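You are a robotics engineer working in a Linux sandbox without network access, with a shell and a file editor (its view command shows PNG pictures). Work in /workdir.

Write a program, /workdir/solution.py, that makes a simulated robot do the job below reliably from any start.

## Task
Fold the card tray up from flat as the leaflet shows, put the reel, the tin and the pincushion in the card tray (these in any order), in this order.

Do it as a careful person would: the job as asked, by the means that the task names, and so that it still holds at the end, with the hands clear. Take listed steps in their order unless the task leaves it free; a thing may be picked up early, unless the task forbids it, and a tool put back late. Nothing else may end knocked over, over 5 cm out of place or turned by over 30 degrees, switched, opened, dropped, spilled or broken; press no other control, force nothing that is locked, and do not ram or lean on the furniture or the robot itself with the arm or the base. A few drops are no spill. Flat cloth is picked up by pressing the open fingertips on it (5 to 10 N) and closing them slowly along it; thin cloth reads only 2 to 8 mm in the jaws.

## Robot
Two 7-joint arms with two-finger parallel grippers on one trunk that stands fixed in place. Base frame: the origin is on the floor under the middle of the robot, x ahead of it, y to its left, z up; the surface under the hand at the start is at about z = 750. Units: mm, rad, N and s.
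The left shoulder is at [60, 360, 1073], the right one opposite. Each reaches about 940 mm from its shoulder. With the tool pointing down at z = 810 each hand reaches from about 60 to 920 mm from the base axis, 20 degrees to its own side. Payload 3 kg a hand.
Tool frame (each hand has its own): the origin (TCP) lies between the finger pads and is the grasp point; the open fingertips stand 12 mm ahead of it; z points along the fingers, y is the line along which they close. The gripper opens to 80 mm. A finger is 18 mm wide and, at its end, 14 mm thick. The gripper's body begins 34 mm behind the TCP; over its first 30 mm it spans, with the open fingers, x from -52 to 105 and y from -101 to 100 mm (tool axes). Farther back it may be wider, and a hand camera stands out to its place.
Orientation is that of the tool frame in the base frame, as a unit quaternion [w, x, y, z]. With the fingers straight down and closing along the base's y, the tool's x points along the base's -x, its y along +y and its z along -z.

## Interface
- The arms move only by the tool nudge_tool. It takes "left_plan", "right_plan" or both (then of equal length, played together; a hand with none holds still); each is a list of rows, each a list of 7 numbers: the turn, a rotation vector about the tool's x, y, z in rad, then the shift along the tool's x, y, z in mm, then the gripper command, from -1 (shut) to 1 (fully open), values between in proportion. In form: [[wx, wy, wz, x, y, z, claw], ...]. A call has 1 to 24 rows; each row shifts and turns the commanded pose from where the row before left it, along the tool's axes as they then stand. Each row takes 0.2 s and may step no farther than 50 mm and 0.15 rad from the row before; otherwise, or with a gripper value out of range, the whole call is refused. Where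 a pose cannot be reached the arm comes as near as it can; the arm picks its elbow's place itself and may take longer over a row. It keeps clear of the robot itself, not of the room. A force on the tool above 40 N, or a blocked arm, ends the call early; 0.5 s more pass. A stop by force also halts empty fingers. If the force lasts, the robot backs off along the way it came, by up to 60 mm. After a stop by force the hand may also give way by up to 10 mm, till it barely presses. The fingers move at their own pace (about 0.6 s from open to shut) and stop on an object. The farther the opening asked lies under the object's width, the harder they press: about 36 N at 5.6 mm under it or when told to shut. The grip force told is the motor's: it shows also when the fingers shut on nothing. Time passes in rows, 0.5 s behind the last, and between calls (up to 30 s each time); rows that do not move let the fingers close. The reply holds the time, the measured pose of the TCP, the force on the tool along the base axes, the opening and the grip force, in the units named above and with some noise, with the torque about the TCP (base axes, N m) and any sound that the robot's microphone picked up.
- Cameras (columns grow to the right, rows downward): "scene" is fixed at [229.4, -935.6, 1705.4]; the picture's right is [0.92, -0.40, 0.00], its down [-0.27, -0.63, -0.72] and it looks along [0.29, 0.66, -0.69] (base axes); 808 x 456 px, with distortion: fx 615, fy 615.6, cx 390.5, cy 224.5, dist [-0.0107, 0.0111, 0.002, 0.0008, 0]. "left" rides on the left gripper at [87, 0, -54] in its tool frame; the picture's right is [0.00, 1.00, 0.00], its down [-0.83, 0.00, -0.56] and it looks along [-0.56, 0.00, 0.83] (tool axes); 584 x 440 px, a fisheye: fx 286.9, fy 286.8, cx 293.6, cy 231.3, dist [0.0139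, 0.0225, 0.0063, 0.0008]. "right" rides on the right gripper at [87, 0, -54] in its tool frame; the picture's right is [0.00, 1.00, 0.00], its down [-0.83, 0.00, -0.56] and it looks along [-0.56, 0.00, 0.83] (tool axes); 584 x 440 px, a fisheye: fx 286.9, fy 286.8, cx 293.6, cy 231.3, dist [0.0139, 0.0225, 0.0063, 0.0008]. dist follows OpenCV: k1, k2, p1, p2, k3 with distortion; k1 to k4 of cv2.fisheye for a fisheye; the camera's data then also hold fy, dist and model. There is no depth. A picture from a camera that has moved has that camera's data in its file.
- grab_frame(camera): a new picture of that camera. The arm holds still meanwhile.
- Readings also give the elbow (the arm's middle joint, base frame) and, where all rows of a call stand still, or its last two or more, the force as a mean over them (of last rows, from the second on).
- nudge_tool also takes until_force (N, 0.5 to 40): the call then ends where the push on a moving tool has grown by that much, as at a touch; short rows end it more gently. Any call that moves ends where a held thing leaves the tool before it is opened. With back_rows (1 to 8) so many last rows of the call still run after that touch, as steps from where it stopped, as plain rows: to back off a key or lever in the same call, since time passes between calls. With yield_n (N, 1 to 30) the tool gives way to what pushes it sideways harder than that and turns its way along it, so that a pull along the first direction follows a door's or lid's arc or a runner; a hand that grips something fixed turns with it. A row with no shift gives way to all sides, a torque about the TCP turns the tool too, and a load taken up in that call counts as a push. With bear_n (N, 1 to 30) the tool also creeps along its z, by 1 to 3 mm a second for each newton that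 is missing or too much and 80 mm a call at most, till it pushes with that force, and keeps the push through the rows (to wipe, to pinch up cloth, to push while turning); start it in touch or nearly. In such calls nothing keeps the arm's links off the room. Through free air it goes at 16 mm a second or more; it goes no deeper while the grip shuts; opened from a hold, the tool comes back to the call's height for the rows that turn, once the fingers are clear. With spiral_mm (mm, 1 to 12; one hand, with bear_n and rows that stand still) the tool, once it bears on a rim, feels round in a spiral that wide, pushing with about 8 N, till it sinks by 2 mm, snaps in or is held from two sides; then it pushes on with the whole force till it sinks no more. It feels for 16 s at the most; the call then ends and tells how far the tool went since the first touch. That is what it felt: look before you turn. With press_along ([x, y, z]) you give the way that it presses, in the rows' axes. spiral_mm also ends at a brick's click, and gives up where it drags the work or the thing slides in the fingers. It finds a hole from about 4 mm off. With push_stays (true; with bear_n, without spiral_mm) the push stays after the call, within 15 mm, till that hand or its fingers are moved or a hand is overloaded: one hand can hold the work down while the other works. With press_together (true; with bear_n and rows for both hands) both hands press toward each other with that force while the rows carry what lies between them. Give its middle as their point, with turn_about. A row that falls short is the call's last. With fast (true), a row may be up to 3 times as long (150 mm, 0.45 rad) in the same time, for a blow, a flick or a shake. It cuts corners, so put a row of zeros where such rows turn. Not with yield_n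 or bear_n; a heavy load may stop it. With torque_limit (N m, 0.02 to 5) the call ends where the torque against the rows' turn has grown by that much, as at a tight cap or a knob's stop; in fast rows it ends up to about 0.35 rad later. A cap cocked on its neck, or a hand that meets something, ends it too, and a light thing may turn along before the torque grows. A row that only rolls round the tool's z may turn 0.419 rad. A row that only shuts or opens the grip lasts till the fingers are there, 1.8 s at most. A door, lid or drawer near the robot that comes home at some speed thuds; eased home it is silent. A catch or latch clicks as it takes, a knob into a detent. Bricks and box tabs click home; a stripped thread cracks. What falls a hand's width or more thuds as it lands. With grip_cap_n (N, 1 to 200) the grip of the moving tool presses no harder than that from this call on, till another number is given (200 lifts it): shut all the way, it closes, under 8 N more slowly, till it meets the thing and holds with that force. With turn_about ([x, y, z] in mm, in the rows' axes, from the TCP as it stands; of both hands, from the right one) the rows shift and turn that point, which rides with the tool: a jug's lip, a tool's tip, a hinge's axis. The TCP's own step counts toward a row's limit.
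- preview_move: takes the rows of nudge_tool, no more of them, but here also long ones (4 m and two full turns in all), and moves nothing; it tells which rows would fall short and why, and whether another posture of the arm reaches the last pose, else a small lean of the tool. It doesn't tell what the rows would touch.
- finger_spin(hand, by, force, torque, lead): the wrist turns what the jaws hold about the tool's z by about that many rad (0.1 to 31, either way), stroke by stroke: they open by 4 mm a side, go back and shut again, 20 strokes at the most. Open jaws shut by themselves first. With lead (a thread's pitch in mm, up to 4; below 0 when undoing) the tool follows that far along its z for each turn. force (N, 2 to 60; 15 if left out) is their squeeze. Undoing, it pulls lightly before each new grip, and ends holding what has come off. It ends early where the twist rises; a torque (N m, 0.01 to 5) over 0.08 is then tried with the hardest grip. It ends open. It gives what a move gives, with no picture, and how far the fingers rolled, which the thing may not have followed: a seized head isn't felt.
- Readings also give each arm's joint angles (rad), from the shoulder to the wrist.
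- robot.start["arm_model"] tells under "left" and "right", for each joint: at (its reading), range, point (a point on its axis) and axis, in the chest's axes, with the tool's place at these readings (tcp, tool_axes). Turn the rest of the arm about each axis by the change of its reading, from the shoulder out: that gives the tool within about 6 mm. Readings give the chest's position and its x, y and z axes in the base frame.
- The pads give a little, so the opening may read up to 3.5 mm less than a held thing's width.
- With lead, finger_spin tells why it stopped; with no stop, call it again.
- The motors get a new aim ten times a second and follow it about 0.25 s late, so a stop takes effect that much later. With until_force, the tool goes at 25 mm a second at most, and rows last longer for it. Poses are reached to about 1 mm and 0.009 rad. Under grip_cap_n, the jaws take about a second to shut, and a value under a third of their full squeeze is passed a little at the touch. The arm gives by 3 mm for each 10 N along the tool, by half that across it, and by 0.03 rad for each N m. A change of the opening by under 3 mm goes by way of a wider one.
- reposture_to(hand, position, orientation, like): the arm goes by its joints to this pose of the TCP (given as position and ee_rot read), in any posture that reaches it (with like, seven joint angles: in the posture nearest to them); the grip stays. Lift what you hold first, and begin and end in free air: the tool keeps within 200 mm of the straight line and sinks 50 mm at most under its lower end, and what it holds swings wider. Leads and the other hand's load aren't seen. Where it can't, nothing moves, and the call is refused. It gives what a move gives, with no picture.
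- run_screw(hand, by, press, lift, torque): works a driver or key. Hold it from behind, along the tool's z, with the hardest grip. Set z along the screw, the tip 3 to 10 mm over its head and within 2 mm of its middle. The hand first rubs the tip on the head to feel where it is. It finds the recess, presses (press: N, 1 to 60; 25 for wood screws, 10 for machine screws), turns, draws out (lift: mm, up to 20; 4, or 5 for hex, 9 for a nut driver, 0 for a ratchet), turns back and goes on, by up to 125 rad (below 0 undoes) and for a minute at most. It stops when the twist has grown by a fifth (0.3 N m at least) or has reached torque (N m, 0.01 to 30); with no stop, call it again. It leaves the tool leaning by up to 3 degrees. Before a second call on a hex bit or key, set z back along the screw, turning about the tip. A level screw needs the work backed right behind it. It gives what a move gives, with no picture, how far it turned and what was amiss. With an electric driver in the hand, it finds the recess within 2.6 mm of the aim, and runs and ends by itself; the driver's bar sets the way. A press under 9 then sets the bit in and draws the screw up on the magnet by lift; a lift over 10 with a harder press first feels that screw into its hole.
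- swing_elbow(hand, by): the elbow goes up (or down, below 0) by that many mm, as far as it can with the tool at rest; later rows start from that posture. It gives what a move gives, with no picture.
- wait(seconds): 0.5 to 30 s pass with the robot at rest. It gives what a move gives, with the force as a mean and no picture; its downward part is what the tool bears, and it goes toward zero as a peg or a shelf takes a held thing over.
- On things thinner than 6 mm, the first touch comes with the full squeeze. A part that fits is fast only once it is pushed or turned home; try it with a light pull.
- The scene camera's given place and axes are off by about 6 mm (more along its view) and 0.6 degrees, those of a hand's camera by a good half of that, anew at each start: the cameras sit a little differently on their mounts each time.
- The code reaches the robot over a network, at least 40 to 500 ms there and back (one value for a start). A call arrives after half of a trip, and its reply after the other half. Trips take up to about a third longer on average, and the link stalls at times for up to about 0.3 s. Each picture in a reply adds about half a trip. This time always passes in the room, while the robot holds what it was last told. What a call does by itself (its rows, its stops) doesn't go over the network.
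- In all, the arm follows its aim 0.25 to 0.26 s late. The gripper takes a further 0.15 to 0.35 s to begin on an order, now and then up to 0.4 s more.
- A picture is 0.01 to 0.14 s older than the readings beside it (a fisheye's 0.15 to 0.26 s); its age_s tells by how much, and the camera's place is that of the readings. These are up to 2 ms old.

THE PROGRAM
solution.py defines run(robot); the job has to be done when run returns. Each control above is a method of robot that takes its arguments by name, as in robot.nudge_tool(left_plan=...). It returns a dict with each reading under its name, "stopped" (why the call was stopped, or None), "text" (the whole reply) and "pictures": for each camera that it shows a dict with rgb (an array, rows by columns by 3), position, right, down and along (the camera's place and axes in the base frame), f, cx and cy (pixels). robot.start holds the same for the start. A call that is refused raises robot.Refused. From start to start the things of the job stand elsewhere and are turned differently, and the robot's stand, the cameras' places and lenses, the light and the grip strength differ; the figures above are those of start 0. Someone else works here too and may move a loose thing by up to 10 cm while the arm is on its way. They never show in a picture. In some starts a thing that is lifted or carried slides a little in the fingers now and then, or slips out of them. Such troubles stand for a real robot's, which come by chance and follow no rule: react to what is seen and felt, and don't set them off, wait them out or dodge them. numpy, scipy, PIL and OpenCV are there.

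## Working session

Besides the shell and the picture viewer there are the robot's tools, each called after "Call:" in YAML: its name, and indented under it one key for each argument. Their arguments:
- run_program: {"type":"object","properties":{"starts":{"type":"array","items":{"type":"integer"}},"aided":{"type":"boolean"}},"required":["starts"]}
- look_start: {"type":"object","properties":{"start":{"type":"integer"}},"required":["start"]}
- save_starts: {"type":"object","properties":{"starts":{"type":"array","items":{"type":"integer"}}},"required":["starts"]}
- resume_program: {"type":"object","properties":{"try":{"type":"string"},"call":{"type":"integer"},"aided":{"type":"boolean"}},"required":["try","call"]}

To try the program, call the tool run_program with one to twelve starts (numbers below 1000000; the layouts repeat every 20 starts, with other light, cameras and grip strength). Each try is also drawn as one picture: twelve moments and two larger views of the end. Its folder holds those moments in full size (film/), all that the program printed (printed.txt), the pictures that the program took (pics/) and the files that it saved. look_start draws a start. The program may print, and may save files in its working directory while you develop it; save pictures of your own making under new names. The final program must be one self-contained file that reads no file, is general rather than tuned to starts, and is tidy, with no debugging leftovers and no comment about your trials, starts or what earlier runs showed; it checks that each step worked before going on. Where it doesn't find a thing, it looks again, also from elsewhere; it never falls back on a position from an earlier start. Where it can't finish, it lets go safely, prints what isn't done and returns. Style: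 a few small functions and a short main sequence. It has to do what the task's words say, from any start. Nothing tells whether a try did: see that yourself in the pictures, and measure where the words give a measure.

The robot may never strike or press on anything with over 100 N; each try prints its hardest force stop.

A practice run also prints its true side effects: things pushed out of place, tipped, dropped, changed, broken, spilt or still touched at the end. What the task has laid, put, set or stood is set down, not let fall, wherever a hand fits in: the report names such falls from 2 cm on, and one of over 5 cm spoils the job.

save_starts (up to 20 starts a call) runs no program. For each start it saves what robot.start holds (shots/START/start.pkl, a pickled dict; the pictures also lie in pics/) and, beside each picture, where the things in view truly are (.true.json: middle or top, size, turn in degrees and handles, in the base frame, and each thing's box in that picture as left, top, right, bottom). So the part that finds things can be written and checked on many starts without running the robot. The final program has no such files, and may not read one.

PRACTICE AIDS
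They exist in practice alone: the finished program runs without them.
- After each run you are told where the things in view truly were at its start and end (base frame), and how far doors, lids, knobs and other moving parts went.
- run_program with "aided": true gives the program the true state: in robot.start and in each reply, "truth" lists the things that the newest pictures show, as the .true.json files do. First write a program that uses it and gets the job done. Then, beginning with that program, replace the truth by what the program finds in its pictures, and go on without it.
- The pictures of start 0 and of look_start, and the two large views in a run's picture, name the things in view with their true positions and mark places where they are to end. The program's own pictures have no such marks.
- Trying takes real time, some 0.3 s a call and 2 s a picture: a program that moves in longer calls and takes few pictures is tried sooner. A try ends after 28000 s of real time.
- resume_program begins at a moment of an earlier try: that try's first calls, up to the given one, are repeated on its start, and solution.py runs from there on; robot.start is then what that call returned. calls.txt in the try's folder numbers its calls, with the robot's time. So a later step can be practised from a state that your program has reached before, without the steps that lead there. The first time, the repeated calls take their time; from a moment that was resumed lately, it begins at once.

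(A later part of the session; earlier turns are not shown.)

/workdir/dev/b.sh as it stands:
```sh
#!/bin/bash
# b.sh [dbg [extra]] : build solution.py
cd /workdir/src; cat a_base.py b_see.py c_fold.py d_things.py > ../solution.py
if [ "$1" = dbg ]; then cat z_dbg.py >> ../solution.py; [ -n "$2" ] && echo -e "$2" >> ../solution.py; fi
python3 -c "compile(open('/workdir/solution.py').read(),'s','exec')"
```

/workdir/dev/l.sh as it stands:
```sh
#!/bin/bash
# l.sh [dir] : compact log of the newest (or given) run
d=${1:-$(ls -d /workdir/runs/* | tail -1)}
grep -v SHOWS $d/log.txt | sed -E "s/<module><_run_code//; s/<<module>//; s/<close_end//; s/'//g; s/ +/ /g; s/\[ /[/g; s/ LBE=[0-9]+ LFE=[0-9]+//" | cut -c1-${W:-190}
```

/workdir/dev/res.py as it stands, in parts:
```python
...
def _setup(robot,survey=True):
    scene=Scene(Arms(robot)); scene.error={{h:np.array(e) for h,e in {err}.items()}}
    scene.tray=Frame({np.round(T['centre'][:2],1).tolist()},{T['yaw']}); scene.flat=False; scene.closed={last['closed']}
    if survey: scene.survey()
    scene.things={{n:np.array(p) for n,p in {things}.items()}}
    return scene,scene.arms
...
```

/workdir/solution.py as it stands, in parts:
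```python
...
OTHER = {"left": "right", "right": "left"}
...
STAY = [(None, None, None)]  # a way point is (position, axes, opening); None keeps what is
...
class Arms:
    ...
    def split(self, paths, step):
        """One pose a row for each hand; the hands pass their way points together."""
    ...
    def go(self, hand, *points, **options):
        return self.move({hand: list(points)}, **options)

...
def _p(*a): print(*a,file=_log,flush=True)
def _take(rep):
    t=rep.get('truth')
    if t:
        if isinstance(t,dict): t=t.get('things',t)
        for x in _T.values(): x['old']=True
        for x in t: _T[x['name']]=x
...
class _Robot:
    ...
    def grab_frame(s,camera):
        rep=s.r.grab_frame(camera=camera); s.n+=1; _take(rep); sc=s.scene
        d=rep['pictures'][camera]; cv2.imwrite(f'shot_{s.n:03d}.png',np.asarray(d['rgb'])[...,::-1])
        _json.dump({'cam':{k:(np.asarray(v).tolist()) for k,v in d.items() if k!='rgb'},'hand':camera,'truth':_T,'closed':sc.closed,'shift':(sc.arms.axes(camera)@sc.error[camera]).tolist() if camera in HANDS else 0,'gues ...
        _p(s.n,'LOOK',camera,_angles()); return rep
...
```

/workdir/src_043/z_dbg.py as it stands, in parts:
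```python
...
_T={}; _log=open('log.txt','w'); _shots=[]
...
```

```bash
cd /workdir && W=200 dev/l.sh runs/066_start5 | awk '/===== close_end/{c++} c==1' | head -75; cat dev/res.py; cat dev/x9.py
```

```text
===== close_end [left] t 379.1 {reel: array([599.5, -354. ]), tin: array([705.5, -340.5]), pincushion: array([464.5, 276. ])}
232 travel<look l* p[-0.4 -0.2 199.9] F[0.1 -0.4 1.5] w79.8 g0 | r p[-300.6 -186.3 229.8] F[-0.5 -0.7 -0.1] w0.1 g20 
233 grab<look l* p[-0.3 0. 199.6] F[-0.2 0.5 -0.2] w79.8 g0 | r p[-300.6 -186.3 229.8] F[-0.2 0.2 -0.9] w0.1 g20 
234 LOOK left BW=76 FW=68 RBE=82 RFE=84
 FIT 15 [535. 60.8] 52.6 0.63 err [-0.6 2.1] -0.4
235 travel<pinch_wall l* p[249.9 0.8 137.3] F[-0.6 -0.4 -1.2] w0.0 g23 | r* p[-79.4 -73.6 131.1] F[0.1 -0.7 -0.5] w60.1 g0 
236 reposture right [0.26, 0.38, 0.31, 2.12, -0.17, 0.67, -0.23] -> [0.54, 0.37, 0.03, 2.11, -0.02, 0.67, -0.33] err [0.1 0. -0.4] dt 2.0 
237 pinch_wall<hold_wall l p[249.7 0.6 137.5] F[-0.3 -0.1 0.5] w0.0 g22 | r* p[-77.2 -73. 85.4] F[-0.3 0.4 0.2] w60.1 g0 
238 lower<pinch_wall {until_force: 8} l p[249.7 0.5 137.4] F[0.1 -0.5 0. ] w0.0 g22 | r* p[-78.4 -67.7 34.8] F[-0.2 -0.7 0.2] w60.1 g0 
239 pinch_wall<hold_wall l p[249.7 0.5 137.5] F[-0.1 -0.3 0.5] w0.0 g22 | r* p[-78.2 -68. 35.9] F[-1.4 1.6 5.3] w2.7 g28 
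240 keep_down<hold_wall {bear_n: 14, push_stays: True} l p[249.6 0.7 137.6] F[-0.3 0.3 -0.9] w0.0 g22 | r* p[-78.2 -68.2 35.9] F[-4.9 2.1 15.4] w2.7 g28 
241 start_flap l* p[251.2 1. 68.4] F[0.1 -0.8 -0.1] w0.0 g22 | r p[-78. -68.2 35.8] F[-3.8 1.9 13.1] w2.7 g28 
242 lower<start_flap {until_force: 8} l* p[251.8 1.3 18.4] F[-0.2 0.5 0.6] w0.0 g22 | r p[-77.9 -68.2 35.8] F[-3.2 0.6 13.9] w2.7 g28 
243 touch_table<start_flap {until_force: 2} l* p[251.6 1.3 12.5] F[-0.6 -0.4 0.6] w0.0 g22 | r p[-77.7 -68.2 35.8] F[-4. 0.5 13.7] w2.7 g28 
244 press<start_flap {bear_n: 6} l* p[241.9 2.8 13. ] F[5.8 2.3 0.1] w0.0 g22 | r p[-77.7 -68.2 35.7] F[-4.2 1.6 11.6] w2.7 g28 
245 press<start_flap {bear_n: 9} l* p[237.3 2.1 35.4] F[7.7 1. 1.2] w0.0 g21 | r p[-78.2 -68.5 35.7] F[-6. 0.7 12.9] w2.7 g28 
246 press<start_flap {bear_n: 9} l* p[225. 2.4 54.8] F[6.8 1.2 3.4] w0.0 g22 | r p[-78.3 -68.5 35.7] F[-4.4 0.4 14.3] w2.7 g28 
247 press<start_flap {bear_n: 9} l* p[204.8 1.5 67.6] F[5. 3.2 6.2] w0.0 g22 | r p[-78.3 -68.5 35.6] F[-3.7 0.3 13. ] w2.7 g28 
248 start_flap l* p[251.8 -0.8 34.4] F[-0.3 0.2 0.5] w0.0 g22 | r p[-78.2 -68.6 35.6] F[-4.4 0.4 13.7] w2.7 g28 
249 sweep<raise_flap l* p[154.3 0.8 99.1] F[1.8 -0.2 0.4] w0.0 g22 | r p[-78. -68.4 35.6] F[-3. -1.2 14.1] w2.7 g28 
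250 sweep<raise_flap l* p[89.5 -0. 93.9] F[-0.3 0.8 2.2] w0.0 g22 | r p[-77.9 -68.3 35.6] F[-2.5 -0.5 12.4] w2.7 g28 
251 straddle<raise_flap l* p[119.6 0.7 75.7] F[0.1 0.8 2.6] w61.7 g1 | r p[-77.8 -68.3 35.5] F[-4.4 -1.1 13.4] w2.7 g28 
252 straddle<raise_flap l* p[97.1 0.4 71.4] F[-0.5 0.1 1.6] w46.7 g0 | r p[-77.8 -68.4 35.5] F[-4. 0.3 12.9] w2.7 g28 
253 release<draw_walls_in {grip_cap_n: 200} l p[97.3 -0.5 71.4] F[0.7 -1.1 3.3] w47.1 g1 | r* p[-79.3 -67.4 35.2] F[0.4 0. 1. ] w22.6 g0 
254 rise<draw_walls_in l p[97.4 -0.2 71.3] F[-0.9 0.1 1.5] w46.5 g1 | r* p[-79.1 -66.8 90.4] F[-0.5 0.2 0.7] w22.6 g0 
255 draw_walls_in l p[97.4 -0.2 71.4] F[0.1 0.5 2. ] w46.5 g0 | r* p[-109.4 -1. 80.1] F[0.1 -0.4 -0.1] w80.0 g0 
256 draw_walls_in {bear_n: 7} l p[97.3 -0.2 71.4] F[-0.2 -0.1 1.8] w46.5 g1 | r* p[-108.6 -1.3 74.4] F[0.5 -0.5 7.1] w80.0 g0 
257 draw_walls_in l p[97.3 -0.2 71.4] F[-0.2 -0.6 3. ] w46.5 g1 | r* p[-105.9 -0.7 73.1] F[-0.3 -1.5 5.8] w69.1 g0 
258 keep_down<draw_walls_in {bear_n: 10, push_stays: True} l p[97.3 -0.2 71.4] F[-1. -0.9 2.2] w46.5 g1 | r* p[-105.4 -0.7 73. ] F[-0. -0.1 8.4] w69.1 g0 
259 draw_walls_in l p[97.3 -0.2 71.4] F[-0.6 -0.6 2. ] w46.5 g0 | r* p[-101.9 -0.8 71.9] F[-1.4 -0. 8.2] w59.6 g0 
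260 keep_down<draw_walls_in {bear_n: 10, push_stays: True} l p[97.3 -0.2 71.4] F[-0.5 -0.2 1.7] w46.5 g0 | r* p[-100.9 -0.7 71.6] F[-1.4 -0.5 10.9] w59.3 g0 
261 draw_walls_in l p[97.3 -0.2 71.4] F[0.3 0.3 1.7] w46.5 g0 | r* p[-98.5 -0.6 69.4] F[-1.5 -0.4 9.1] w48.0 g0 
262 keep_down<draw_walls_in {bear_n: 10, push_stays: True} l p[97.3 -0.2 71.4] F[0.1 0.5 3. ] w46.5 g0 | r* p[-98.1 -0.5 69.3] F[1.1 -0.9 8.9] w47.9 g0 
263 tuck_flap l* p[95.7 0.6 64.2] F[0.1 -0.2 1.5] w42.0 g0 | r p[-98.1 -0.5 69.3] F[0.7 -0.8 7.9] w47.9 g0 
264 tuck_flap l* p[97.3 0.1 54. ] F[2.7 0.4 1. ] w27.1 g4 | r p[-98. -0.5 69.4] F[0. 0.3 7. ] w48.0 g0 
265 tuck_flap l* p[99.2 -0.5 47.1] F[-2.4 -2.5 1.2] w24.2 g1 | r p[-97.6 -0.2 69. ] F[0.1 -0.6 11.5] w47.5 g0 
266 tuck_flap l* p[97.6 -0.3 31.9] F[-2.2 -0.4 4. ] w26.0 g1 | r p[-97.2 -0.1 69.1] F[1. -1.3 9.9] w47.8 g0 
267 tuck_flap l* p[105. 0.4 30.5] F[2.8 -0. 1.9] w9.6 g25 | r p[-97.6 -0. 69. ] F[0.8 -1.8 9.5] w47.4 g0 
268 pinch<tuck_flap l* p[103.2 0. 31. ] F[-2.2 -0.6 0.6] w14.7 g3 | r p[-97.5 0. 69. ] F[0.2 -0.6 8.3] w47.6 g0 
269 pinch<tuck_flap {grip_cap_n: 6} l* p[103.7 0.1 30.8] F[-3. -0.2 1.3] w13.7 g5 | r p[-97.4 0.1 69. ] F[0.7 -1. 8.5] w47.6 g0 
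270 tuck_flap {bear_n: 15} l* p[103.8 -0.2 30.5] F[-1.6 4.9 12.1] w12.9 g4 | r p[-97.4 0.1 69. ] F[-0.2 -1. 10.7] w47.6 g0 
271 tuck_flap {bear_n: 30} l* p[104.1 -0.6 30.1] F[-3.7 8.8 28.4] w12.9 g5 | r p[-97.4 0.1 69. ] F[1.3 -1.5 9.6] w47.6 g0 
272 tuck_flap {bear_n: 2} l* p[105. 0.1 30.3] F[1.1 -1.6 2.5] w11.5 g4 | r p[-97.5 0.2 69. ] F[0.2 0.5 9.7] w47.6 g0 
273 tuck_flap {bear_n: 30} l* p[104.8 -0.2 28.6] F[-2.6 8.6 28.2] w12.0 g6 | r p[-97.5 0.2 68.9] F[1.2 -1.2 8.6] w47.6 g0 
274 tuck_flap {bear_n: 2} l* p[105. -0.1 29. ] F[2.1 1.6 1.1] w11.0 g4 | r p[-97.5 0.2 69. ] F[0.5 -0.3 9.2] w47.6 g0 
275 pinch<tuck_flap l* p[104.1 -0.2 29.9] F[-0.3 -0.1 3. ] w17.5 g0 | r p[-97.5 0.2 69. ] F[0.4 -0.4 9.1] w47.8 g0 
276 pinch<tuck_flap {grip_cap_n: 200} l* p[104. 0.1 29.9] F[0. 0.6 0. ] w9.1 g28 | r p[-97.9 0.1 69.2] F[-0.8 0.1 1.2] w51.1 g0 [stopped in row 1 (right hand): the force on the tool passed its limit a
277 keep_down<pinch {bear_n: 10, push_stays: True} l p[104.1 -0.1 29.9] F[0.6 0.4 -0.5] w9.1 g28 | r* p[-96.7 -0.4 67.7] F[0.6 -1.1 9.4] w47.8 g0 
278 pinch<tuck_flap {grip_cap_n: 200} l* p[104.1 -0.6 29.9] F[-0.9 2.6 0.9] w9.1 g28 | r p[-96.7 -0.5 67.6] F[-0.7 -2.3 9.2] w47.8 g0 
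279 pinch<tuck_flap l* p[103.7 -0.5 30.3] F[-1.6 -0.2 1.4] w13.3 g1 | r p[-96.1 -1.3 65.5] F[-0.1 -2.3 8.7] w47.8 g0 
280 pinch<tuck_flap {grip_cap_n: 6} l* p[104.6 -0.1 30.1] F[1.9 0.3 0.7] w9.2 g7 | r p[-96.4 -1.1 65.3] F[-0.1 -1.8 9.5] w48.0 g0 
281 tuck_flap {bear_n: 15} l* p[104.7 -0.4 29.8] F[1.4 6.6 16. ] w9.2 g8 | r p[-96.5 -1.1 65.4] F[-0. -3.1 9.8] w48.0 g0 
282 tuck_flap {bear_n: 30} l* p[104.5 -0.8 29. ] F[-0.8 8.2 27.6] w9.6 g8 | r p[-96.4 -1.1 65.3] F[0.2 -1.4 10.2] w47.9 g0 
283 tuck_flap {bear_n: 2} l* p[104.6 -0.8 29.1] F[1.8 0.5 -0.2] w9.6 g8 | r p[-96.2 -1.2 65.5] F[-1. -0.8 9.8] w47.9 g0 
284 tuck_flap {bear_n: 30} l* p[104.7 -1. 28.8] F[-1.1 10.2 29.8] w9.6 g8 | r p[-96.4 -1.1 65.4] F[0.4 -1.6 8.7] w47.9 g0 
285 tuck_flap {bear_n: 2} l* p[104.6 -0.8 29. ] F[0.9 1.2 2.4] w9.6 g8 | r p[-96.2 -1.2 65.5] F[-0.9 -1.2 8.9] w48.4 g0 
286 pinch<tuck_flap l* p[104.5 -0.6 29.2] F[0.7 0.4 4.1] w13.5 g0 | r p[-96.2 -1.2 65.5] F[-0.4 -0.7 10.4] w48.4 g0 
287 pinch<tuck_flap {grip_cap_n: 200} l* p[104.6 -0.7 29.1] F[0.9 -0.3 3.9] w9.5 g28 | r p[-96.1 -1.2 65.5] F[-0.3 -0.8 10.6] w48.4 g0 
288 pinch<tuck_flap l* p[104.3 -0.7 29.5] F[-1.8 1.5 1.6] w14.6 g1 | r p[-96.1 -1.2 65.3] F[0.8 -0.6 9.9] w48.4 g0 
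289 pinch<tuck_flap {grip_cap_n: 6} l* p[104.4 -0.8 29.7] F[-0.3 -0.2 0.3] w9.1 g11 | r p[-96. -1.1 65.2] F[-0.2 -1. 10.6] w48.4 g0 [stopped in row 3 (left hand): the held thing left the tool; the com
290 pinch<tuck_flap {grip_cap_n: 6} l* p[104.4 -0.8 29.7] F[0.3 2.6 5.3] w9.1 g11 | r p[-96. -1.1 65.3] F[0.4 -0.5 10.4] w48.4 g0 
291 tuck_flap {bear_n: 15} l* p[104.4 -0.8 29.6] F[3.3 6.3 14.5] w9.1 g11 | r p[-96. -1.1 65.3] F[0.1 -0.3 9.9] w48.1 g0 
292 tuck_flap {bear_n: 30} l* p[104.4 -1.1 29.1] F[0.8 11.2 29.8] w9.2 g11 | r p[-96.2 -1. 65.4] F[0.9 -0.5 9.1] w48.1 g0 
293 tuck_flap {bear_n: 2} l* p[104.4 -0.8 29.2] F[2.4 -1.3 1.9] w9.2 g11 | r p[-96.1 -1.2 65.5] F[-0.9 -0.6 10.8] w48.1 g0 
294 tuck_flap {bear_n: 30} l* p[104.4 -1. 29. ] F[0.4 10.7 30.5] w9.2 g11 | r p[-96.3 -1.1 65.4] F[0.1 -2.2 9.7] w48.0 g0 
295 tuck_flap {bear_n: 2} l* p[104.3 -0.9 29.1] F[2.6 -0.5 3.4] w9.2 g10 | r p[-96.1 -1. 65.5] F[-1.1 -1.6 10.6] w48.2 g0 
296 pinch<tuck_flap l* p[104.2 -0.4 29.4] F[-2.1 0.1 1.3] w13.3 g0 | r p[-96.1 -1. 65.5] F[-1.1 -0.5 11.2] w48.2 g0 
297 pinch<tuck_flap {grip_cap_n: 200} l* p[104.6 -0.4 29.5] F[1.2 -0.9 1.4] w8.8 g29 | r p[-95.9 -0.8 65.3] F[-0.2 -0.3 10. ] w48.2 g0 
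298 pinch<tuck_flap l* p[104.5 -0.4 29.6] F[-0.3 0.1 2.1] w13.2 g1 | r p[-95.9 -0.8 65.3] F[0.7 -0.5 9.4] w48.2 g0 
299 pinch<tuck_flap {grip_cap_n: 6} l* p[104.5 -0.5 29.6] F[0.4 -0.7 2.6] w8.8 g18 | r p[-95.9 -0.8 65.3] F[-0.3 -0.3 8.8] w48.2 g0 
300 tuck_flap {bear_n: 15} l* p[104.5 -0.5 29.5] F[-1. 5.9 13.9] w8.8 g18 | r p[-95.9 -0.8 65.4] F[0.2 -1.7 9.6] w48.2 g0 
301 tuck_flap {bear_n: 30} l* p[104.6 -0.7 29.3] F[-4.3 12.8 30.1] w8.8 g19 | r p[-96. -0.7 65.4] F[0.5 -1.1 9.4] w48.0 g0 
302 tuck_flap {bear_n: 2} l* p[104.6 -0.7 29.3] F[0.1 0.5 3.5] w8.8 g18 | r p[-95.7 -0.9 65.3] F[0.4 -1.6 11. ] w48.3 g0 
303 tuck_flap {bear_n: 30} l* p[104.5 -0.9 29.3] F[-3. 13.3 31.4] w8.8 g19 | r p[-95.9 -0.9 65.5] F[1.6 -2.1 9. ] w47.9 g0 
304 tuck_flap {bear_n: 2} l* p[104.5 -0.9 29.3] F[-0.3 0.8 3. ] w8.8 g19 | r p[-95.8 -0.9 65.6] F[-1.3 -0.9 10.2] w48.1 g0 
# res.py RUNDIR CALL : prints a _setup(robot) that restores the scene as it was at that call
import sys,glob,json,re,numpy as np
d,call=sys.argv[1],int(sys.argv[2]); err={}; last=None
for f in sorted(glob.glob(d+'/shot_*.json')):
    n=int(re.findall(r'shot_(\d+)',f)[0]); j=json.load(open(f))
    if j['hand']=='scene': continue
    c=j['cam']; A=np.column_stack([c['right'],c['down'],c['along']]); B=np.array([[0,1,0],[-.83,0,-.56],[-.56,0,.83]]).T
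    if n<=call: last=j
    if n<=max(call,30): err[j['hand']]=np.round((A@B.T).T@np.array(j['shift']),2).tolist()
t=last['truth']; T=t['card tray']
things={n:[*np.round(t[n]['centre'][:2],1).tolist(),750.0] for n in ('reel','tin','pincushion') if n in t}
print(f'''
def peek(robot): robot.grab_frame(camera='scene')
def _setup(robot,survey=True):
    scene=Scene(Arms(robot)); scene.error={{h:np.array(e) for h,e in {err}.items()}}
    scene.tray=Frame({np.round(T['centre'][:2],1).tolist()},{T['yaw']}); scene.flat=False; scene.closed={last['closed']}
    if survey: scene.survey()
    scene.things={{n:np.array(p) for n,p in {things}.items()}}
    return scene,scene.arms
''')
def _run0(robot):
    scene,arms=_setup(robot,False); hand=HAND
    scene.table=type('T',(),{'room':lambda s,k,p:np.full(len(np.atleast_2d(p)),200.)})()
    for stage in STAGES:
      _p('=====','stage',stage)
      try:
        tray=scene.locate_tray()
        hold_wall(arms, tray, OTHER[hand], at_flap(tray, hand, 237, 125))
        start_flap(arms, tray, hand)
        raise_flap(arms, tray, hand); peek(robot)
        if stage==9:
            if not scene.closed: draw_walls_in(arms, tray, OTHER[hand])
            tuck_flap(arms, tray, hand); scene.closed.append(hand)
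        elif stage>=2:
            for z, angle in ((44, 100), (38, 125), (34, 150))[:stage-1]:
                arms.go(hand, around_flap(tray, hand, (110, z), on_inner_wall(angle, 33)), *STAY * 2, step=5, resume=3)
            if stage>=5: arms.go(hand, at_end(tray, hand, 98, 19, 0, 26), *STAY * 2, step=4, resume=3); arms.go(hand, at_end(tray, hand, 104.5, 19, 0, 0), *STAY * 4, step=2, resume=3)
            peek(robot)
      except Trouble: pass
      arms.let_go(); peek(robot)
    scene.locate_tray()
```

```bash
cd /workdir && for s in 3 4 7 8; do echo "## $s"; W=170 dev/l.sh runs/066_start$s | awk '/===== close_end/{c++} c==1' | grep -E "FIT|LOOK|tuck_flap \{bear_n: (30|2)|pinch<tuck_flap \{|click" | head -14; done; echo "## 6"; W=170 dev/l.sh runs/066_start6 | awk '/===== close_end/{c++} c==1' | grep -E "FIT|LOOK|draw_walls_in|tuck_flap|click" | head -36
```

```text
## 3
179 LOOK left BW=70 FW=76 RBE=80 RFE=88
 FIT 15 [633. 51.7] 52.5 0.59 err [-0.2 -0.2] 0.5
213 pinch<tuck_flap {grip_cap_n: 6} l* p[104.1 -0. 30.6] F[-2.1 -1.4 -0.4] w10.3 g5 | r p[-96.9 -0.1 67.2] F[-0.4 1.3 10.7] w47.9 g0 
215 tuck_flap {bear_n: 30} l* p[104.8 -1.7 27.6] F[-5.4 10.5 29.7] w9.7 g3 | r p[-97.2 -0.2 67.2] F[1.2 -0.1 10.7] w47.4 g0 [heard: click, click]
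216 tuck_flap {bear_n: 2} l* p[105.1 -0.4 27.9] F[1.1 -1.7 2.2] w9.6 g5 | r p[-97.1 -0.2 67.3] F[-0.1 0.8 8.9] w47.7 g0 
223 LOOK left BW=84 FW=84 LIW=99 LOW=89 LWT=80 RBE=80 RFE=88
 FIT 15 [633.3 51.4] 52.6 0.58 err [0.5 0. ] 0.6
233 LOOK left BW=84 FW=90 LIW=99 LOW=89 LWT=80 RBE=80 RFE=88
 FIT 15 [656.7 85.1] 52.9 0.69 err [-0.1 0.3] -0.1
## 4
199 LOOK left BW=71 FW=78 RBE=82 RFE=89
 FIT 15 [517.5 60.8] 54.4 0.62 err [0.4 0.9] 0.4
234 pinch<tuck_flap {grip_cap_n: 6} l* p[103.6 0.1 30.9] F[-1.7 0.1 3.5] w13.3 g4 | r p[-96.9 -0.3 67.3] F[0.1 0.7 10.1] w47.8 g0 
236 tuck_flap {bear_n: 30} l* p[103.8 -0.5 30.1] F[-4.2 11.2 29.8] w13.4 g5 | r p[-97.1 -0.5 67.2] F[1.2 -0.8 10.7] w47.8 g0 
237 tuck_flap {bear_n: 2} l* p[104.3 -0.2 30.5] F[0.5 0.6 0.7] w11.8 g4 | r p[-97.2 -0.5 67.2] F[1.1 0.8 9.9] w47.7 g0 
238 tuck_flap {bear_n: 30} l* p[104.4 -0.8 29.1] F[-3. 11. 29.5] w12.4 g6 | r p[-97.3 -0.5 67.3] F[0.8 0.4 8.8] w47.7 g0 
239 tuck_flap {bear_n: 2} l* p[105.5 -0.6 29.9] F[3.2 0.2 3. ] w9.3 g5 | r p[-97.3 -0.5 66.9] F[-0.7 0.8 9.7] w47.7 g0 
241 pinch<tuck_flap {grip_cap_n: 200} l* p[105.3 -0.2 30. ] F[-1.7 0.1 2.8] w9.0 g25 | r p[-97.2 -0.5 66.9] F[0.4 -0.2 10.7] w47.6 g0 
243 pinch<tuck_flap {grip_cap_n: 6} l* p[105.3 -0.2 30. ] F[-1.9 -0. 2.4] w9.2 g8 | r p[-97.2 -0.5 66.8] F[0.5 0.3 9.9] w47.6 g0 
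245 tuck_flap {bear_n: 30} l* p[105.5 -1. 28.4] F[-3.2 10. 29.7] w9.3 g9 | r p[-97.1 -0.4 66.9] F[-0.5 -1.7 10.2] w47.3 g0 
246 tuck_flap {bear_n: 2} l* p[105.5 -1. 28.4] F[-0.7 0.7 2.1] w9.2 g8 | r p[-96.9 -0.3 66.8] F[-1.9 -1.1 11. ] w47.8 g0 
247 tuck_flap {bear_n: 30} l* p[105.5 -1.2 27.5] F[-2.2 11.7 31.1] w9.4 g8 | r p[-96.8 -0.3 66.9] F[-0.4 -2.2 9.4] w47.8 g0 [heard: click, click]
248 tuck_flap {bear_n: 2} l* p[105.5 -0.7 27.6] F[-0.1 -0.9 2.2] w9.3 g9 | r p[-96.8 -0.3 66.9] F[0.2 1.3 10.9] w47.8 g0 
256 LOOK left BW=83 FW=91 LIW=99 LOW=89 LWT=79 RBE=74 RFE=89
## 7
203 LOOK right BW=70 FW=77 RBE=83 RFE=82 RIW=1?
 FIT 15 [582.7 -62.4] 129.5 0.53 err [0.5 1.2] 0.5
238 pinch<tuck_flap {grip_cap_n: 6} l p[97.6 0.4 68.2] F[-0.9 0.2 9.1] w47.7 g0 | r* p[-103.6 -0.4 30.5] F[3.4 -0.5 1.2] w10.9 g3 
240 tuck_flap {bear_n: 30} l p[97.6 0.2 68.2] F[-0.9 0.5 10.4] w47.5 g0 | r* p[-104.3 -1.9 27.5] F[7.2 8.9 27.6] w10.5 g3 [heard: click, click]
241 tuck_flap {bear_n: 2} l p[97.6 0.3 68.2] F[0.1 -0.2 9.6] w47.5 g0 | r* p[-104.9 -0.8 27.8] F[-2.2 -2.5 1.6] w9.4 g3 
248 LOOK right BW=87 FW=88 RBE=89 RFE=89 RIW=99 ROW=89 RWT=79
 FIT 15 [575.9 -65.2] 132.1 0.57 err [0.5 2.3] 0.1
258 LOOK right BW=87 FW=89 RBE=89 RFE=89 RIW=99 ROW=89 RWT=79
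 FIT 15 [626. -125.6] 132.4 0.6 err [0.2 2.5] 0.4
## 8
183 LOOK right BW=79 FW=66 RBE=87 RFE=82
 FIT 15 [521.6 -61.5] 127.4 0.44 err [4.5 3.4] 0.4
217 pinch<tuck_flap {grip_cap_n: 6} l p[97.6 0.2 67.9] F[-1.1 0.4 8.4] w47.5 g0 | r* p[-103.1 0.3 31.2] F[2. 0.2 -0.4] w13.5 g4 
219 tuck_flap {bear_n: 30} l p[97.6 0.1 67.9] F[-0.4 -1.6 10. ] w47.5 g0 | r* p[-104. -0.9 29.8] F[2.9 12.2 30. ] w12.3 g5 
220 tuck_flap {bear_n: 2} l p[97.6 0.2 67.9] F[0.5 -0.9 8.8] w47.5 g0 | r* p[-104.9 0.3 30.1] F[-3. -1.1 3.3] w9.9 g7 
221 tuck_flap {bear_n: 30} l p[97.6 0.2 67.8] F[-0.3 -0.2 10.9] w47.4 g0 | r* p[-105.1 -0.4 28.5] F[-2.1 9.1 27.3] w10.0 g7 
222 tuck_flap {bear_n: 2} l p[97.7 0.2 67.8] F[0. -0.1 9.3] w47.5 g0 | r* p[-105.3 0. 27.5] F[-3.7 -0.8 1.7] w9.7 g6 [heard: click, click]
229 LOOK right BW=86 FW=85 LIW=100 LOW=89 LWT=78 RBE=87 RFE=82
 FIT 15 [518.8 -65.9] 127.7 0.43 err [-2.3 3.3] -0.3
239 LOOK right BW=89 FW=85 LIW=100 LOW=89 LWT=78 RBE=87 RFE=82
 FIT 15 [564. -128.7] 127.4 0.67 err [0.7 2. ] -0.6
## 6
291 LOOK left BW=80 FW=72 RBE=85 RFE=86 RWT=1
 FIT 15 [459.4 101.2] 51.5 0.59 err [-1.8 -0.7] -0.5
310 release<draw_walls_in {grip_cap_n: 200} l p[96.3 -1.4 70.7] F[0. 0.6 2.4] w47.9 g1 | r* p[-77.8 -68.8 34.8] F[-1. 0.4 0.3] w22.7 g0 
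311 rise<draw_walls_in l p[96.5 -1.4 70.7] F[-0.3 0.5 2.7] w47.9 g0 | r* p[-78.2 -68.4 91.6] F[-0.8 0.9 -0.2] w22.7 g0 
312 draw_walls_in l p[96.3 -1.5 70.8] F[0.2 0.3 2.4] w47.6 g0 | r* p[-110.2 -1.7 81.4] F[-0.1 -0.2 -0.6] w79.7 g0 
313 draw_walls_in {bear_n: 7} l p[96.4 -1.5 70.8] F[0.3 -0. 2.9] w47.4 g1 | r* p[-109. -2.5 71.8] F[0.3 -2.5 6.7] w79.4 g0 
314 draw_walls_in l p[96.3 -1.5 70.8] F[-0.5 0.5 2.7] w47.4 g1 | r* p[-105.6 -2.7 70.4] F[0.5 -0.8 6.9] w70.0 g0 
315 keep_down<draw_walls_in {bear_n: 10, push_stays: True} l p[96.4 -1.5 70.8] F[0.1 -0.3 2.6] w47.4 g1 | r* p[-105.6 -2.7 70.3] F[-0.9 0.3 9.8] w69.8 g0 
316 draw_walls_in l p[96.3 -1.5 70.8] F[-0.5 0.3 2.1] w47.4 g0 | r* p[-102. -2.1 68.3] F[-1.9 0.6 8.8] w59.4 g0 
317 keep_down<draw_walls_in {bear_n: 10, push_stays: True} l p[96.3 -1.5 70.8] F[-0.7 -0.8 1.6] w47.4 g1 | r* p[-101.9 -2. 68.3] F[-1. 1.1 9.8] w59.4 g0 
318 draw_walls_in l p[96.4 -1.5 70.8] F[0.9 -0.3 2.4] w47.6 g0 | r* p[-99.2 -0.8 66.3] F[-2.2 2. 9.1] w48.2 g0 
319 keep_down<draw_walls_in {bear_n: 10, push_stays: True} l p[96.4 -1.5 70.8] F[0.2 -0.6 1.6] w47.6 g0 | r* p[-99.2 -0.8 66.3] F[-1.6 1.5 9.3] w48.3 g0 
320 tuck_flap l* p[96.1 -0.6 64.3] F[1.5 -0.1 3. ] w42.6 g0 | r p[-99.1 -0.8 66.3] F[-0.6 2. 10.1] w48.3 g0 
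321 tuck_flap l* p[96.8 -0.4 55.3] F[-0. 0.4 4.4] w35.4 g2 | r p[-99. -0.9 66.5] F[-1.8 1.1 10.2] w48.8 g2 
322 tuck_flap l* p[101.2 -0.2 48.6] F[2.6 1.3 4.2] w22.6 g3 | r p[-98.4 -1.6 66.5] F[-1.9 2.4 9.6] w48.8 g1 
323 tuck_flap l* p[99.2 -0.4 31.7] F[2.4 -0.1 2.4] w23.8 g3 | r p[-98.3 -1.8 66.6] F[-0.9 2.1 9.4] w48.5 g0 
324 tuck_flap l* p[104.5 -0.5 30.5] F[-2.3 0.8 1.1] w9.0 g25 | r p[-98.1 -1.9 66.6] F[0.3 1.4 8.9] w48.5 g0 
325 pinch<tuck_flap l* p[104.4 -0.2 30.7] F[-2.8 -1.1 1.3] w13.3 g1 | r p[-98.1 -2. 66.6] F[-0.4 1.8 9.1] w48.3 g1 
326 pinch<tuck_flap {grip_cap_n: 6} l* p[105.1 -0.7 30.5] F[-2.8 -0.7 0.1] w9.7 g7 | r p[-98. -2. 66.6] F[1.4 0.7 10.9] w48.1 g0 
327 tuck_flap {bear_n: 15} l* p[105.2 -0.6 30. ] F[-3.3 4.9 14.4] w9.8 g6 | r p[-98.2 -2. 66.7] F[0.6 -0.4 10.3] w48.1 g0 
328 tuck_flap {bear_n: 30} l* p[105.3 -0.9 29.5] F[-3.6 8.7 28.6] w9.7 g6 | r p[-98.3 -2.1 66.6] F[-0.1 -0.1 11.1] w48.1 g0 
329 tuck_flap {bear_n: 2} l* p[105.5 -0.6 29.7] F[-0.7 -1.8 2.7] w9.1 g6 | r p[-98.2 -2.1 66.7] F[-0.6 0.3 9.3] w48.1 g0 
330 tuck_flap {bear_n: 30} l* p[105.6 -1. 28.8] F[-2.7 7.7 28.4] w9.3 g6 | r p[-98.2 -2.1 66.7] F[0.4 -0. 9.5] w48.2 g0 
331 tuck_flap {bear_n: 2} l* p[105.7 -0.6 29. ] F[-0.6 -1.3 2.6] w9.3 g6 | r p[-98.1 -2. 66.7] F[0.2 -1. 9.2] w48.2 g0 
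332 pinch<tuck_flap l* p[105.8 -0.4 29.2] F[0.1 -1.2 3.2] w13.6 g0 | r p[-98.1 -2. 66.7] F[-0.5 0.4 8.8] w48.2 g0 
333 pinch<tuck_flap {grip_cap_n: 200} l* p[105.7 -0.3 29.2] F[0.7 -1. 4.5] w8.9 g33 | r p[-98.1 -2. 66.7] F[-0.5 -0.3 9.4] w48.2 g0 
334 pinch<tuck_flap l* p[105.2 -0. 29.7] F[-2.1 -0.6 2.5] w13.3 g1 | r p[-98.1 -2. 66.7] F[0.3 -0.3 8.9] w48.1 g0 
335 pinch<tuck_flap {grip_cap_n: 6} l* p[105.9 -0. 29.6] F[-0.4 -0.7 2.2] w9.3 g7 | r p[-98.1 -2. 66.7] F[-0.1 -0.1 9.3] w48.1 g0 
336 tuck_flap {bear_n: 15} l* p[105.9 -0.2 29.4] F[-2.3 5.1 14.2] w9.3 g8 | r p[-98.1 -2. 66.6] F[-1.5 -0.4 11.7] w48.1 g0 
337 tuck_flap {bear_n: 30} l* p[105.8 -0.5 28.9] F[-4.5 10.8 29.5] w9.4 g8 | r p[-98. -2.1 66.7] F[-0.4 -0.6 11.7] w48.2 g0 
338 tuck_flap {bear_n: 2} l* p[105.8 -0.5 29.1] F[-1. 1.9 3.9] w9.4 g8 | r p[-98. -2.1 66.7] F[-0.2 -0.8 9.5] w48.2 g0 
339 tuck_flap {bear_n: 30} l* p[105.9 -0.7 28.9] F[-3.4 11. 30. ] w9.4 g8 | r p[-98. -2.1 66.7] F[0.4 0.1 11.1] w48.2 g0 
340 tuck_flap {bear_n: 2} l* p[105.9 -0.7 29. ] F[-0. 0.9 2.7] w9.4 g8 | r p[-98. -2.1 66.7] F[-1.3 -0.4 10.1] w48.2 g0 
341 pinch<tuck_flap l* p[105.6 -0.5 29.4] F[-0.7 0.9 3.6] w13.5 g1 | r p[-98. -2.2 66.7] F[-0.4 -0.6 9. ] w48.1 g0 
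342 pinch<tuck_flap {grip_cap_n: 200} l* p[105.8 -0.5 29.4] F[1.2 -0.3 3.7] w8.9 g33 | r p[-97.9 -2.1 66.7] F[-0.1 1.2 8.6] w48.1 g0 
343 pinch<tuck_flap l* p[105.4 -0.6 29.4] F[-0.2 0.9 3.6] w13.0 g1 | r p[-97.9 -2.1 66.7] F[-0.1 -0.1 9. ] w48.1 g0 
```

```bash
cd /workdir && W=190 dev/l.sh runs/066_start5 | awk '/TROUBLE the tabs/{c++} c>=1' | head -80
```

```text
 TROUBLE the tabs have not clicked
361 release<let_go {grip_cap_n: 200} l* p[103.9 -1.1 31.1] F[-1.5 0.3 -0.1] w29.1 g1 | r p[-95.6 -0.3 65.3] F[-0.4 -0.9 10.1] w48.4 g0 
362 rise<let_go l* p[104. -0.5 168.3] F[0.2 0.1 0.2] w28.8 g0 | r p[-95.7 -0.5 65.1] F[-0.8 -1.7 10.2] w48.3 g0 
363 release<let_go {grip_cap_n: 200} l p[104.4 -1.7 168.6] F[-0.6 -0.6 0.1] w28.8 g0 | r* p[-97.8 -0.9 66.1] F[0.5 -0.9 3.4] w68.5 g0 
364 rise<let_go l p[104.5 -1.6 168.5] F[-0.1 -0.3 0.9] w28.8 g0 | r* p[-98.1 1.6 165.5] F[-0.5 0.1 -0.3] w68.5 g0 
365 travel<look l* p[-0.1 -0.5 198.2] F[-0.8 -1. -0.4] w79.7 g0 | r* p[-298.6 -186.7 231.2] F[-0.1 0.6 0.5] w68.5 g0 
366 grab<look l* p[-0.5 -0.7 198.3] F[0.5 0. -0.4] w79.7 g0 | r p[-298.9 -186.4 230.9] F[-0.5 0.2 0.6] w68.5 g0 
367 LOOK left BW=76 FW=74 RBE=83 RFE=84 RIW=74 ROW=51 RWT=36
 FIT 15 [523.9 69.2] 51.7 0.42 err [-0.5 1. ] -0.3
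368 travel<pinch_wall l* p[249. 0.3 137.2] F[-1.1 0.1 0.7] w0.2 g21 | r* p[-77.5 -73.2 129.9] F[-0.1 0.1 -0.1] w60.5 g0 
369 pinch_wall<hold_wall l p[249.1 1. 137.1] F[0.7 0.6 -0.1] w0.2 g21 | r* p[-78.1 -72.5 84.5] F[0.7 0.3 -0.5] w60.5 g0 
370 lower<pinch_wall {until_force: 8} l p[249.2 0.9 136.7] F[0.1 -0.2 0. ] w0.2 g22 | r* p[-78.2 -68.2 34.5] F[0.3 -0.3 -0.9] w60.5 g0 
371 pinch_wall<hold_wall l p[249.1 0.9 136.8] F[-0.6 -1.1 0.6] w0.2 g21 | r* p[-78.4 -68. 34.7] F[-0.5 0.5 1.2] w2.5 g28 
372 keep_down<hold_wall {bear_n: 14, push_stays: True} l p[249. 1. 137.] F[0.3 -0.4 -0.1] w0.2 g22 | r* p[-78.1 -68.2 34.6] F[-4.1 1.5 13.5] w2.5 g28 
373 start_flap l* p[250.9 0.7 67. ] F[-0.7 0.2 0.3] w0.2 g22 | r p[-77.1 -68.6 34.5] F[-2.3 -0. 13.7] w2.5 g28 
374 lower<start_flap {until_force: 8} l* p[250.5 0.4 17.3] F[0.9 0.1 -0.3] w0.2 g22 | r p[-77.1 -68.5 34.5] F[-2.7 -0.3 14.6] w2.5 g28 
375 touch_table<start_flap {until_force: 2} l* p[250.1 1.1 12.6] F[0.7 -0.1 -0.6] w0.2 g21 | r p[-76.9 -68.5 34.4] F[-3.1 0.6 14.8] w2.5 g28 
376 press<start_flap {bear_n: 6} l* p[239.4 0.7 15.1] F[2.3 0.7 3.8] w0.2 g21 | r p[-76.9 -68.5 34.4] F[-2. 0.9 15.2] w2.5 g28 
377 press<start_flap {bear_n: 6} l* p[237.2 0.5 15.9] F[4.2 0.1 6.1] w0.2 g22 | r p[-76.9 -68.5 34.4] F[-1.7 0.6 15.6] w2.5 g28 
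378 sweep<raise_flap l* p[152.1 0. 97.6] F[0.2 0.3 0.7] w0.2 g22 | r p[-76.8 -68.6 34.3] F[-1.7 0.5 13.2] w2.5 g28 
379 sweep<raise_flap l* p[88.9 0.1 94. ] F[-0.3 0. -0.1] w0.2 g21 | r p[-76.6 -68.6 34.3] F[-2.7 0. 14.1] w2.5 g28 
380 sweep<raise_flap l* p[213.1 -0.3 81.2] F[-0.5 0.1 -1.3] w0.2 g22 | r p[-76.6 -68.5 34.2] F[-4.2 0.8 15.2] w2.5 g28 
381 sweep<raise_flap l* p[105.9 0.3 81.5] F[-0.8 0. 0.2] w0.2 g21 | r p[-76.5 -68.3 34. ] F[-2.8 0.7 15.8] w2.5 g28 
382 straddle<raise_flap l* p[109.7 0.5 71.8] F[-0.9 1.1 0.1] w45.0 g0 | r p[-76.4 -68.4 34. ] F[-3.1 0.6 15.9] w2.5 g28 
383 straddle<raise_flap l* p[97. 0.5 71.3] F[1.8 0.8 -0.7] w47.4 g1 | r p[-76.3 -68.3 34. ] F[-2.6 0.9 15.5] w2.5 g28 
384 release<draw_walls_in {grip_cap_n: 200} l p[96.6 0.3 71. ] F[-0. -0.8 -0.7] w47.4 g0 | r* p[-79.2 -67.9 35.4] F[0.4 0.7 0.5] w22.8 g0 
385 rise<draw_walls_in l p[96.7 0.4 71. ] F[-0.1 0.6 -0.6] w47.3 g0 | r* p[-77.5 -68.3 89.2] F[0.3 0.1 -0.2] w22.8 g0 
386 draw_walls_in l p[96.8 0.4 71. ] F[0.1 -0.6 0. ] w47.3 g1 | r* p[-107.9 -0.1 78.8] F[0.1 0.3 0.5] w79.6 g0 
387 draw_walls_in {bear_n: 7} l p[96.7 0.4 71. ] F[1.2 -0.2 -0.3] w47.3 g0 | r* p[-107.9 -0.1 61.4] F[-0. -0.1 0.5] w79.6 g0 
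 TROUBLE the ears are not felt
388 release<let_go {grip_cap_n: 200} l* p[96.7 0.4 71. ] F[-0.3 0.7 -0.4] w67.5 g0 | r* p[-107.9 -0.2 61.5] F[-0.4 0.2 0.3] w79.6 g0 
389 rise<let_go l* p[96.9 -0.1 169.2] F[-0.2 -0.2 -0.2] w67.5 g0 | r* p[-109. -1.4 168.6] F[-0.1 -1.3 -0.5] w79.6 g0 
390 travel<look l* p[0.9 0.7 199.9] F[0.6 -0. 0.2] w80.1 g0 | r* p[-289.7 -197.3 231. ] F[0.1 0.7 0.6] w79.6 g0 
391 grab<look l* p[0.1 0.3 199.8] F[-0.2 -0.5 -0.4] w80.1 g0 | r p[-290.1 -197.4 230.6] F[0.1 0.2 0.1] w79.6 g0 
392 LOOK left BW=75 FW=74 RBE=83 RFE=84 RIW=71 ROW=52 RWT=35
 FIT 15 [506.4 58.6] 50.6 0.21 err [11. 3.3] -0.4
 FIT 120 [501.3 48.9] 50.5 0.38 err [0.3 1.1] -0.5
393 travel<look l* p[0.2 1.5 199.6] F[0.1 -0.8 -0.2] w80.1 g0 | r p[-255.7 -208. 230.5] F[0.1 0.5 0.2] w79.6 g0 
394 grab<look l* p[0.3 1.5 199.6] F[-0.3 0.5 0.2] w80.1 g0 | r p[-255.8 -208. 230.5] F[0.1 0.6 0. ] w79.6 g0 
395 LOOK left BW=75 FW=74 RBE=83 RFE=84 RIW=71 ROW=52 RWT=35
 FIT 15 [502. 48.6] 50.4 0.4 err [0.4 0.4] -0.6
396 travel<pinch_wall l* p[250.9 -0.4 138.6] F[-0.7 -0.4 0.6] w0.1 g22 | r* p[-78.7 -72.8 129.6] F[0.1 0.6 0.6] w59.5 g0 
397 pinch_wall<hold_wall l p[251. -0.1 138.6] F[0.6 0. 0.3] w0.1 g22 | r* p[-78.1 -73.2 84.7] F[0.6 -0.1 0.7] w59.5 g0 
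398 lower<pinch_wall {until_force: 8} l p[251.2 -0.2 138.4] F[0.5 0. -0.6] w0.1 g21 | r* p[-78.3 -67. 35.1] F[-0.8 -0.5 0.4] w59.5 g0 
399 pinch_wall<hold_wall l p[251. -0.2 138.5] F[-0.8 1.3 -0.5] w0.1 g21 | r* p[-78.3 -67. 35.5] F[0.3 -0.5 2.2] w2.4 g28 
400 keep_down<hold_wall {bear_n: 14, push_stays: True} l p[250.9 0. 138.7] F[-1.2 -0.2 -0.1] w0.1 g22 | r* p[-78.2 -67.2 35.5] F[-5.7 1.7 11.4] w2.4 g28 
401 start_flap l* p[250.3 0.1 68.4] F[-0.5 -0.3 -0.4] w0.1 g21 | r p[-77.9 -67.2 35.4] F[-6.4 2.2 17.2] w2.4 g28 
402 lower<start_flap {until_force: 8} l* p[250.7 -0.1 18.5] F[-0.4 -0.3 -0.3] w0.1 g21 | r p[-77.8 -67.2 35.4] F[-4.3 1.4 14.2] w2.4 g28 
403 touch_table<start_flap {until_force: 2} l* p[251.1 -0.2 12.5] F[-0.7 0.2 0.5] w0.1 g21 | r p[-77.6 -67.2 35.5] F[-3.2 1.2 13.1] w2.4 g28 
404 press<start_flap {bear_n: 6} l* p[239.9 -0.7 15.4] F[2.1 0.2 3.4] w0.1 g21 | r p[-77.6 -67.2 35.4] F[-4.2 0.3 14.5] w2.4 g28 
405 press<start_flap {bear_n: 6} l* p[237.6 -0.9 15.7] F[3.2 0.1 3.9] w0.1 g21 | r p[-77.6 -67.2 35.4] F[-3.1 0.8 13.4] w2.4 g28 
406 sweep<raise_flap l* p[152.4 -1.3 98.2] F[0.8 0.9 -0.7] w0.1 g21 | r p[-77.4 -67.3 35.3] F[-2.3 0.9 12. ] w2.4 g28 
407 sweep<raise_flap l* p[88.7 0.1 93.9] F[1. 0.3 0.2] w0.1 g22 | r p[-77.2 -67.3 35.3] F[-2.8 0.8 12. ] w2.4 g28 
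408 sweep<raise_flap l* p[212.9 0.6 81.3] F[0.3 -0.4 -0.6] w0.1 g21 | r p[-77.1 -67.2 35.2] F[-1.7 0. 13.3] w2.4 g28 
409 sweep<raise_flap l* p[105.3 0.3 81.6] F[0.2 -1.2 1.5] w0.1 g21 | r p[-77.1 -67.2 35.1] F[-1.4 -0. 12.4] w2.4 g28 
410 straddle<raise_flap l* p[109.7 1.1 71.5] F[0.2 -0.7 0.4] w45.9 g0 | r p[-76.9 -67.4 35.2] F[-3.5 -0. 13.1] w2.4 g28 
411 straddle<raise_flap l* p[96.4 0.2 72.2] F[1.3 1.4 -0.3] w46.8 g1 | r p[-76.9 -67.3 35.2] F[-1.8 -0.3 11.8] w2.4 g28 
412 release<draw_walls_in {grip_cap_n: 200} l p[96. -0.1 71.7] F[0.6 0.2 -0.2] w46.7 g0 | r* p[-78.9 -67.5 34.1] F[-0.6 0.4 0.1] w22.6 g1 
413 rise<draw_walls_in l p[96.2 -0.2 71.6] F[0.8 -0.5 -0.3] w46.7 g0 | r* p[-78.5 -67.6 90.4] F[0.3 -0.9 0.1] w22.6 g0 
414 draw_walls_in l p[96.1 0. 71.7] F[-0.2 0.1 0.3] w46.7 g1 | r* p[-109.1 0.7 80.1] F[0.1 1. 0. ] w79.7 g0 
415 draw_walls_in {bear_n: 7} l p[96.3 -0.1 71.7] F[0.3 -0.3 0.2] w46.7 g1 | r* p[-109. -0.4 63. ] F[0.7 -0.6 0. ] w79.7 g0 
 TROUBLE the ears are not felt
416 release<let_go {grip_cap_n: 200} l* p[96.3 -0.1 71.7] F[0.2 -0.2 0.4] w66.6 g0 | r* p[-109. -0.4 63.2] F[-0.1 0. -0.3] w79.7 g0 
417 rise<let_go l* p[97.2 -0.4 169.5] F[-0.7 0.6 -0.9] w66.6 g0 | r* p[-109.7 -1.1 169.4] F[-0.5 -1. 0. ] w79.7 g0 
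418 travel<look l* p[0.1 -0.3 200.5] F[-0.1 -0.2 0.6] w79.9 g0 | r* p[-273.2 -220.4 229.4] F[0.2 -1. 0.1] w79.7 g0 
419 reposture left [0.25, 0.15, 0.37, 2.23, -0.08, 0.78, -0.01] -> [0.5, 0.14, 0.11, 2.23, -0.02, 0.77, -0.06] err [0.4 -0.1 0.6] dt 1.2 
420 grab<look l* p[0.4 -0.3 200.4] F[-0.3 -0.5 0.1] w79.9 g0 | r p[-272.9 -220.2 229.4] F[-0.1 -0.1 0. ] w79.7 g0 
421 LOOK left BW=75 FW=74 RBE=83 RFE=84 RIW=70 ROW=52 RWT=35
 FIT 15 [484.1 38.1] 49.8 0.18 err [13.1 3.1] 0.8
 FIT 120 [476.8 27. ] 49.4 0.31 err [-0. 1.6] 0.4
422 travel<look l* p[0.1 0.2 199.9] F[0.2 0.1 0. ] w79.9 g0 | r p[-235.6 -230. 229.2] F[-0.1 -0.6 -0.5] w79.7 g0 
423 grab<look l* p[0.3 0.2 199.9] F[-0.7 0.1 -0.6] w79.9 g0 | r p[-235.7 -230. 229.3] F[-0.4 -0.2 0. ] w79.7 g0 
424 LOOK left BW=75 FW=74 RBE=83 RFE=84 RIW=70 ROW=52 RWT=35
 FIT 15 [476.2 26.8] 49.4 0.29 err [-0.6 1.9] 0.4
 FIT 120 [476.3 26.7] 49.4 0.29 err [-0.6 1.8] 0.4
425 travel<look l* p[-0.5 59.7 199.9] F[-0.3 -0.1 0.8] w79.9 g0 | r p[-235.4 -230.2 229.1] F[-0.5 -0.7 -0.2] w79.7 g0 
426 grab<look l* p[-0.6 59.5 199.9] F[0.3 -0.2 0.3] w79.9 g0 | r p[-235.4 -229.9 229.2] F[1.4 0. 1. ] w79.7 g0 
427 LOOK left BW=75 FW=74 RBE=83 RFE=84 RIW=70 ROW=52 RWT=35
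 FIT 15 [475.8 26.9] 49.1 0.29 err [-0.8 2.3] 0.1
 FIT 120 [475.8 26.9] 49.2 0.29 err [-0.8 2.3] 0.2
```

```bash
cd /workdir && cat > dev/y1.py <<'EOF'
def full(robot,tag=''):
    for c in ('scene','left','right'):
        rep=robot.r.grab_frame(camera=c); _take(rep); robot.n+=1
        cv2.imwrite(f'peek_{robot.n:03d}_{c}.png',np.asarray(rep['pictures'][c]['rgb'])[...,::-1])
    t=_T['card tray']
    _p('FULL',tag,t['centre'],t['yaw'],' '.join(''.join(w[0] for w in n[10:].split()).upper()+'=%.1f'%t['now'] for n,t in sorted(_T.items()) if 'now' in t and abs(t['now'])>0.9))
def _run0(robot):
    scene,arms=_setup(robot,False); hand=HAND; tray=scene.tray
    _p({k:v for k,v in _T.items() if 'tray' in k})
    full(robot,'at rest')
    arms.aim[hand]=(arms.aim[hand][0],arms.aim[hand][1],0)
    arms.holder=(OTHER[hand],10)
    arms.go(hand,*STAY*5,bear_n=30,push_stays=True)
    full(robot,'30 N')
EOF
dev/b.sh dbg; python3 dev/res.py runs/066_start5 285 >> solution.py; echo "HAND='left'" >> solution.py; cat dev/y1.py >> solution.py
```

```text
(no output)
```

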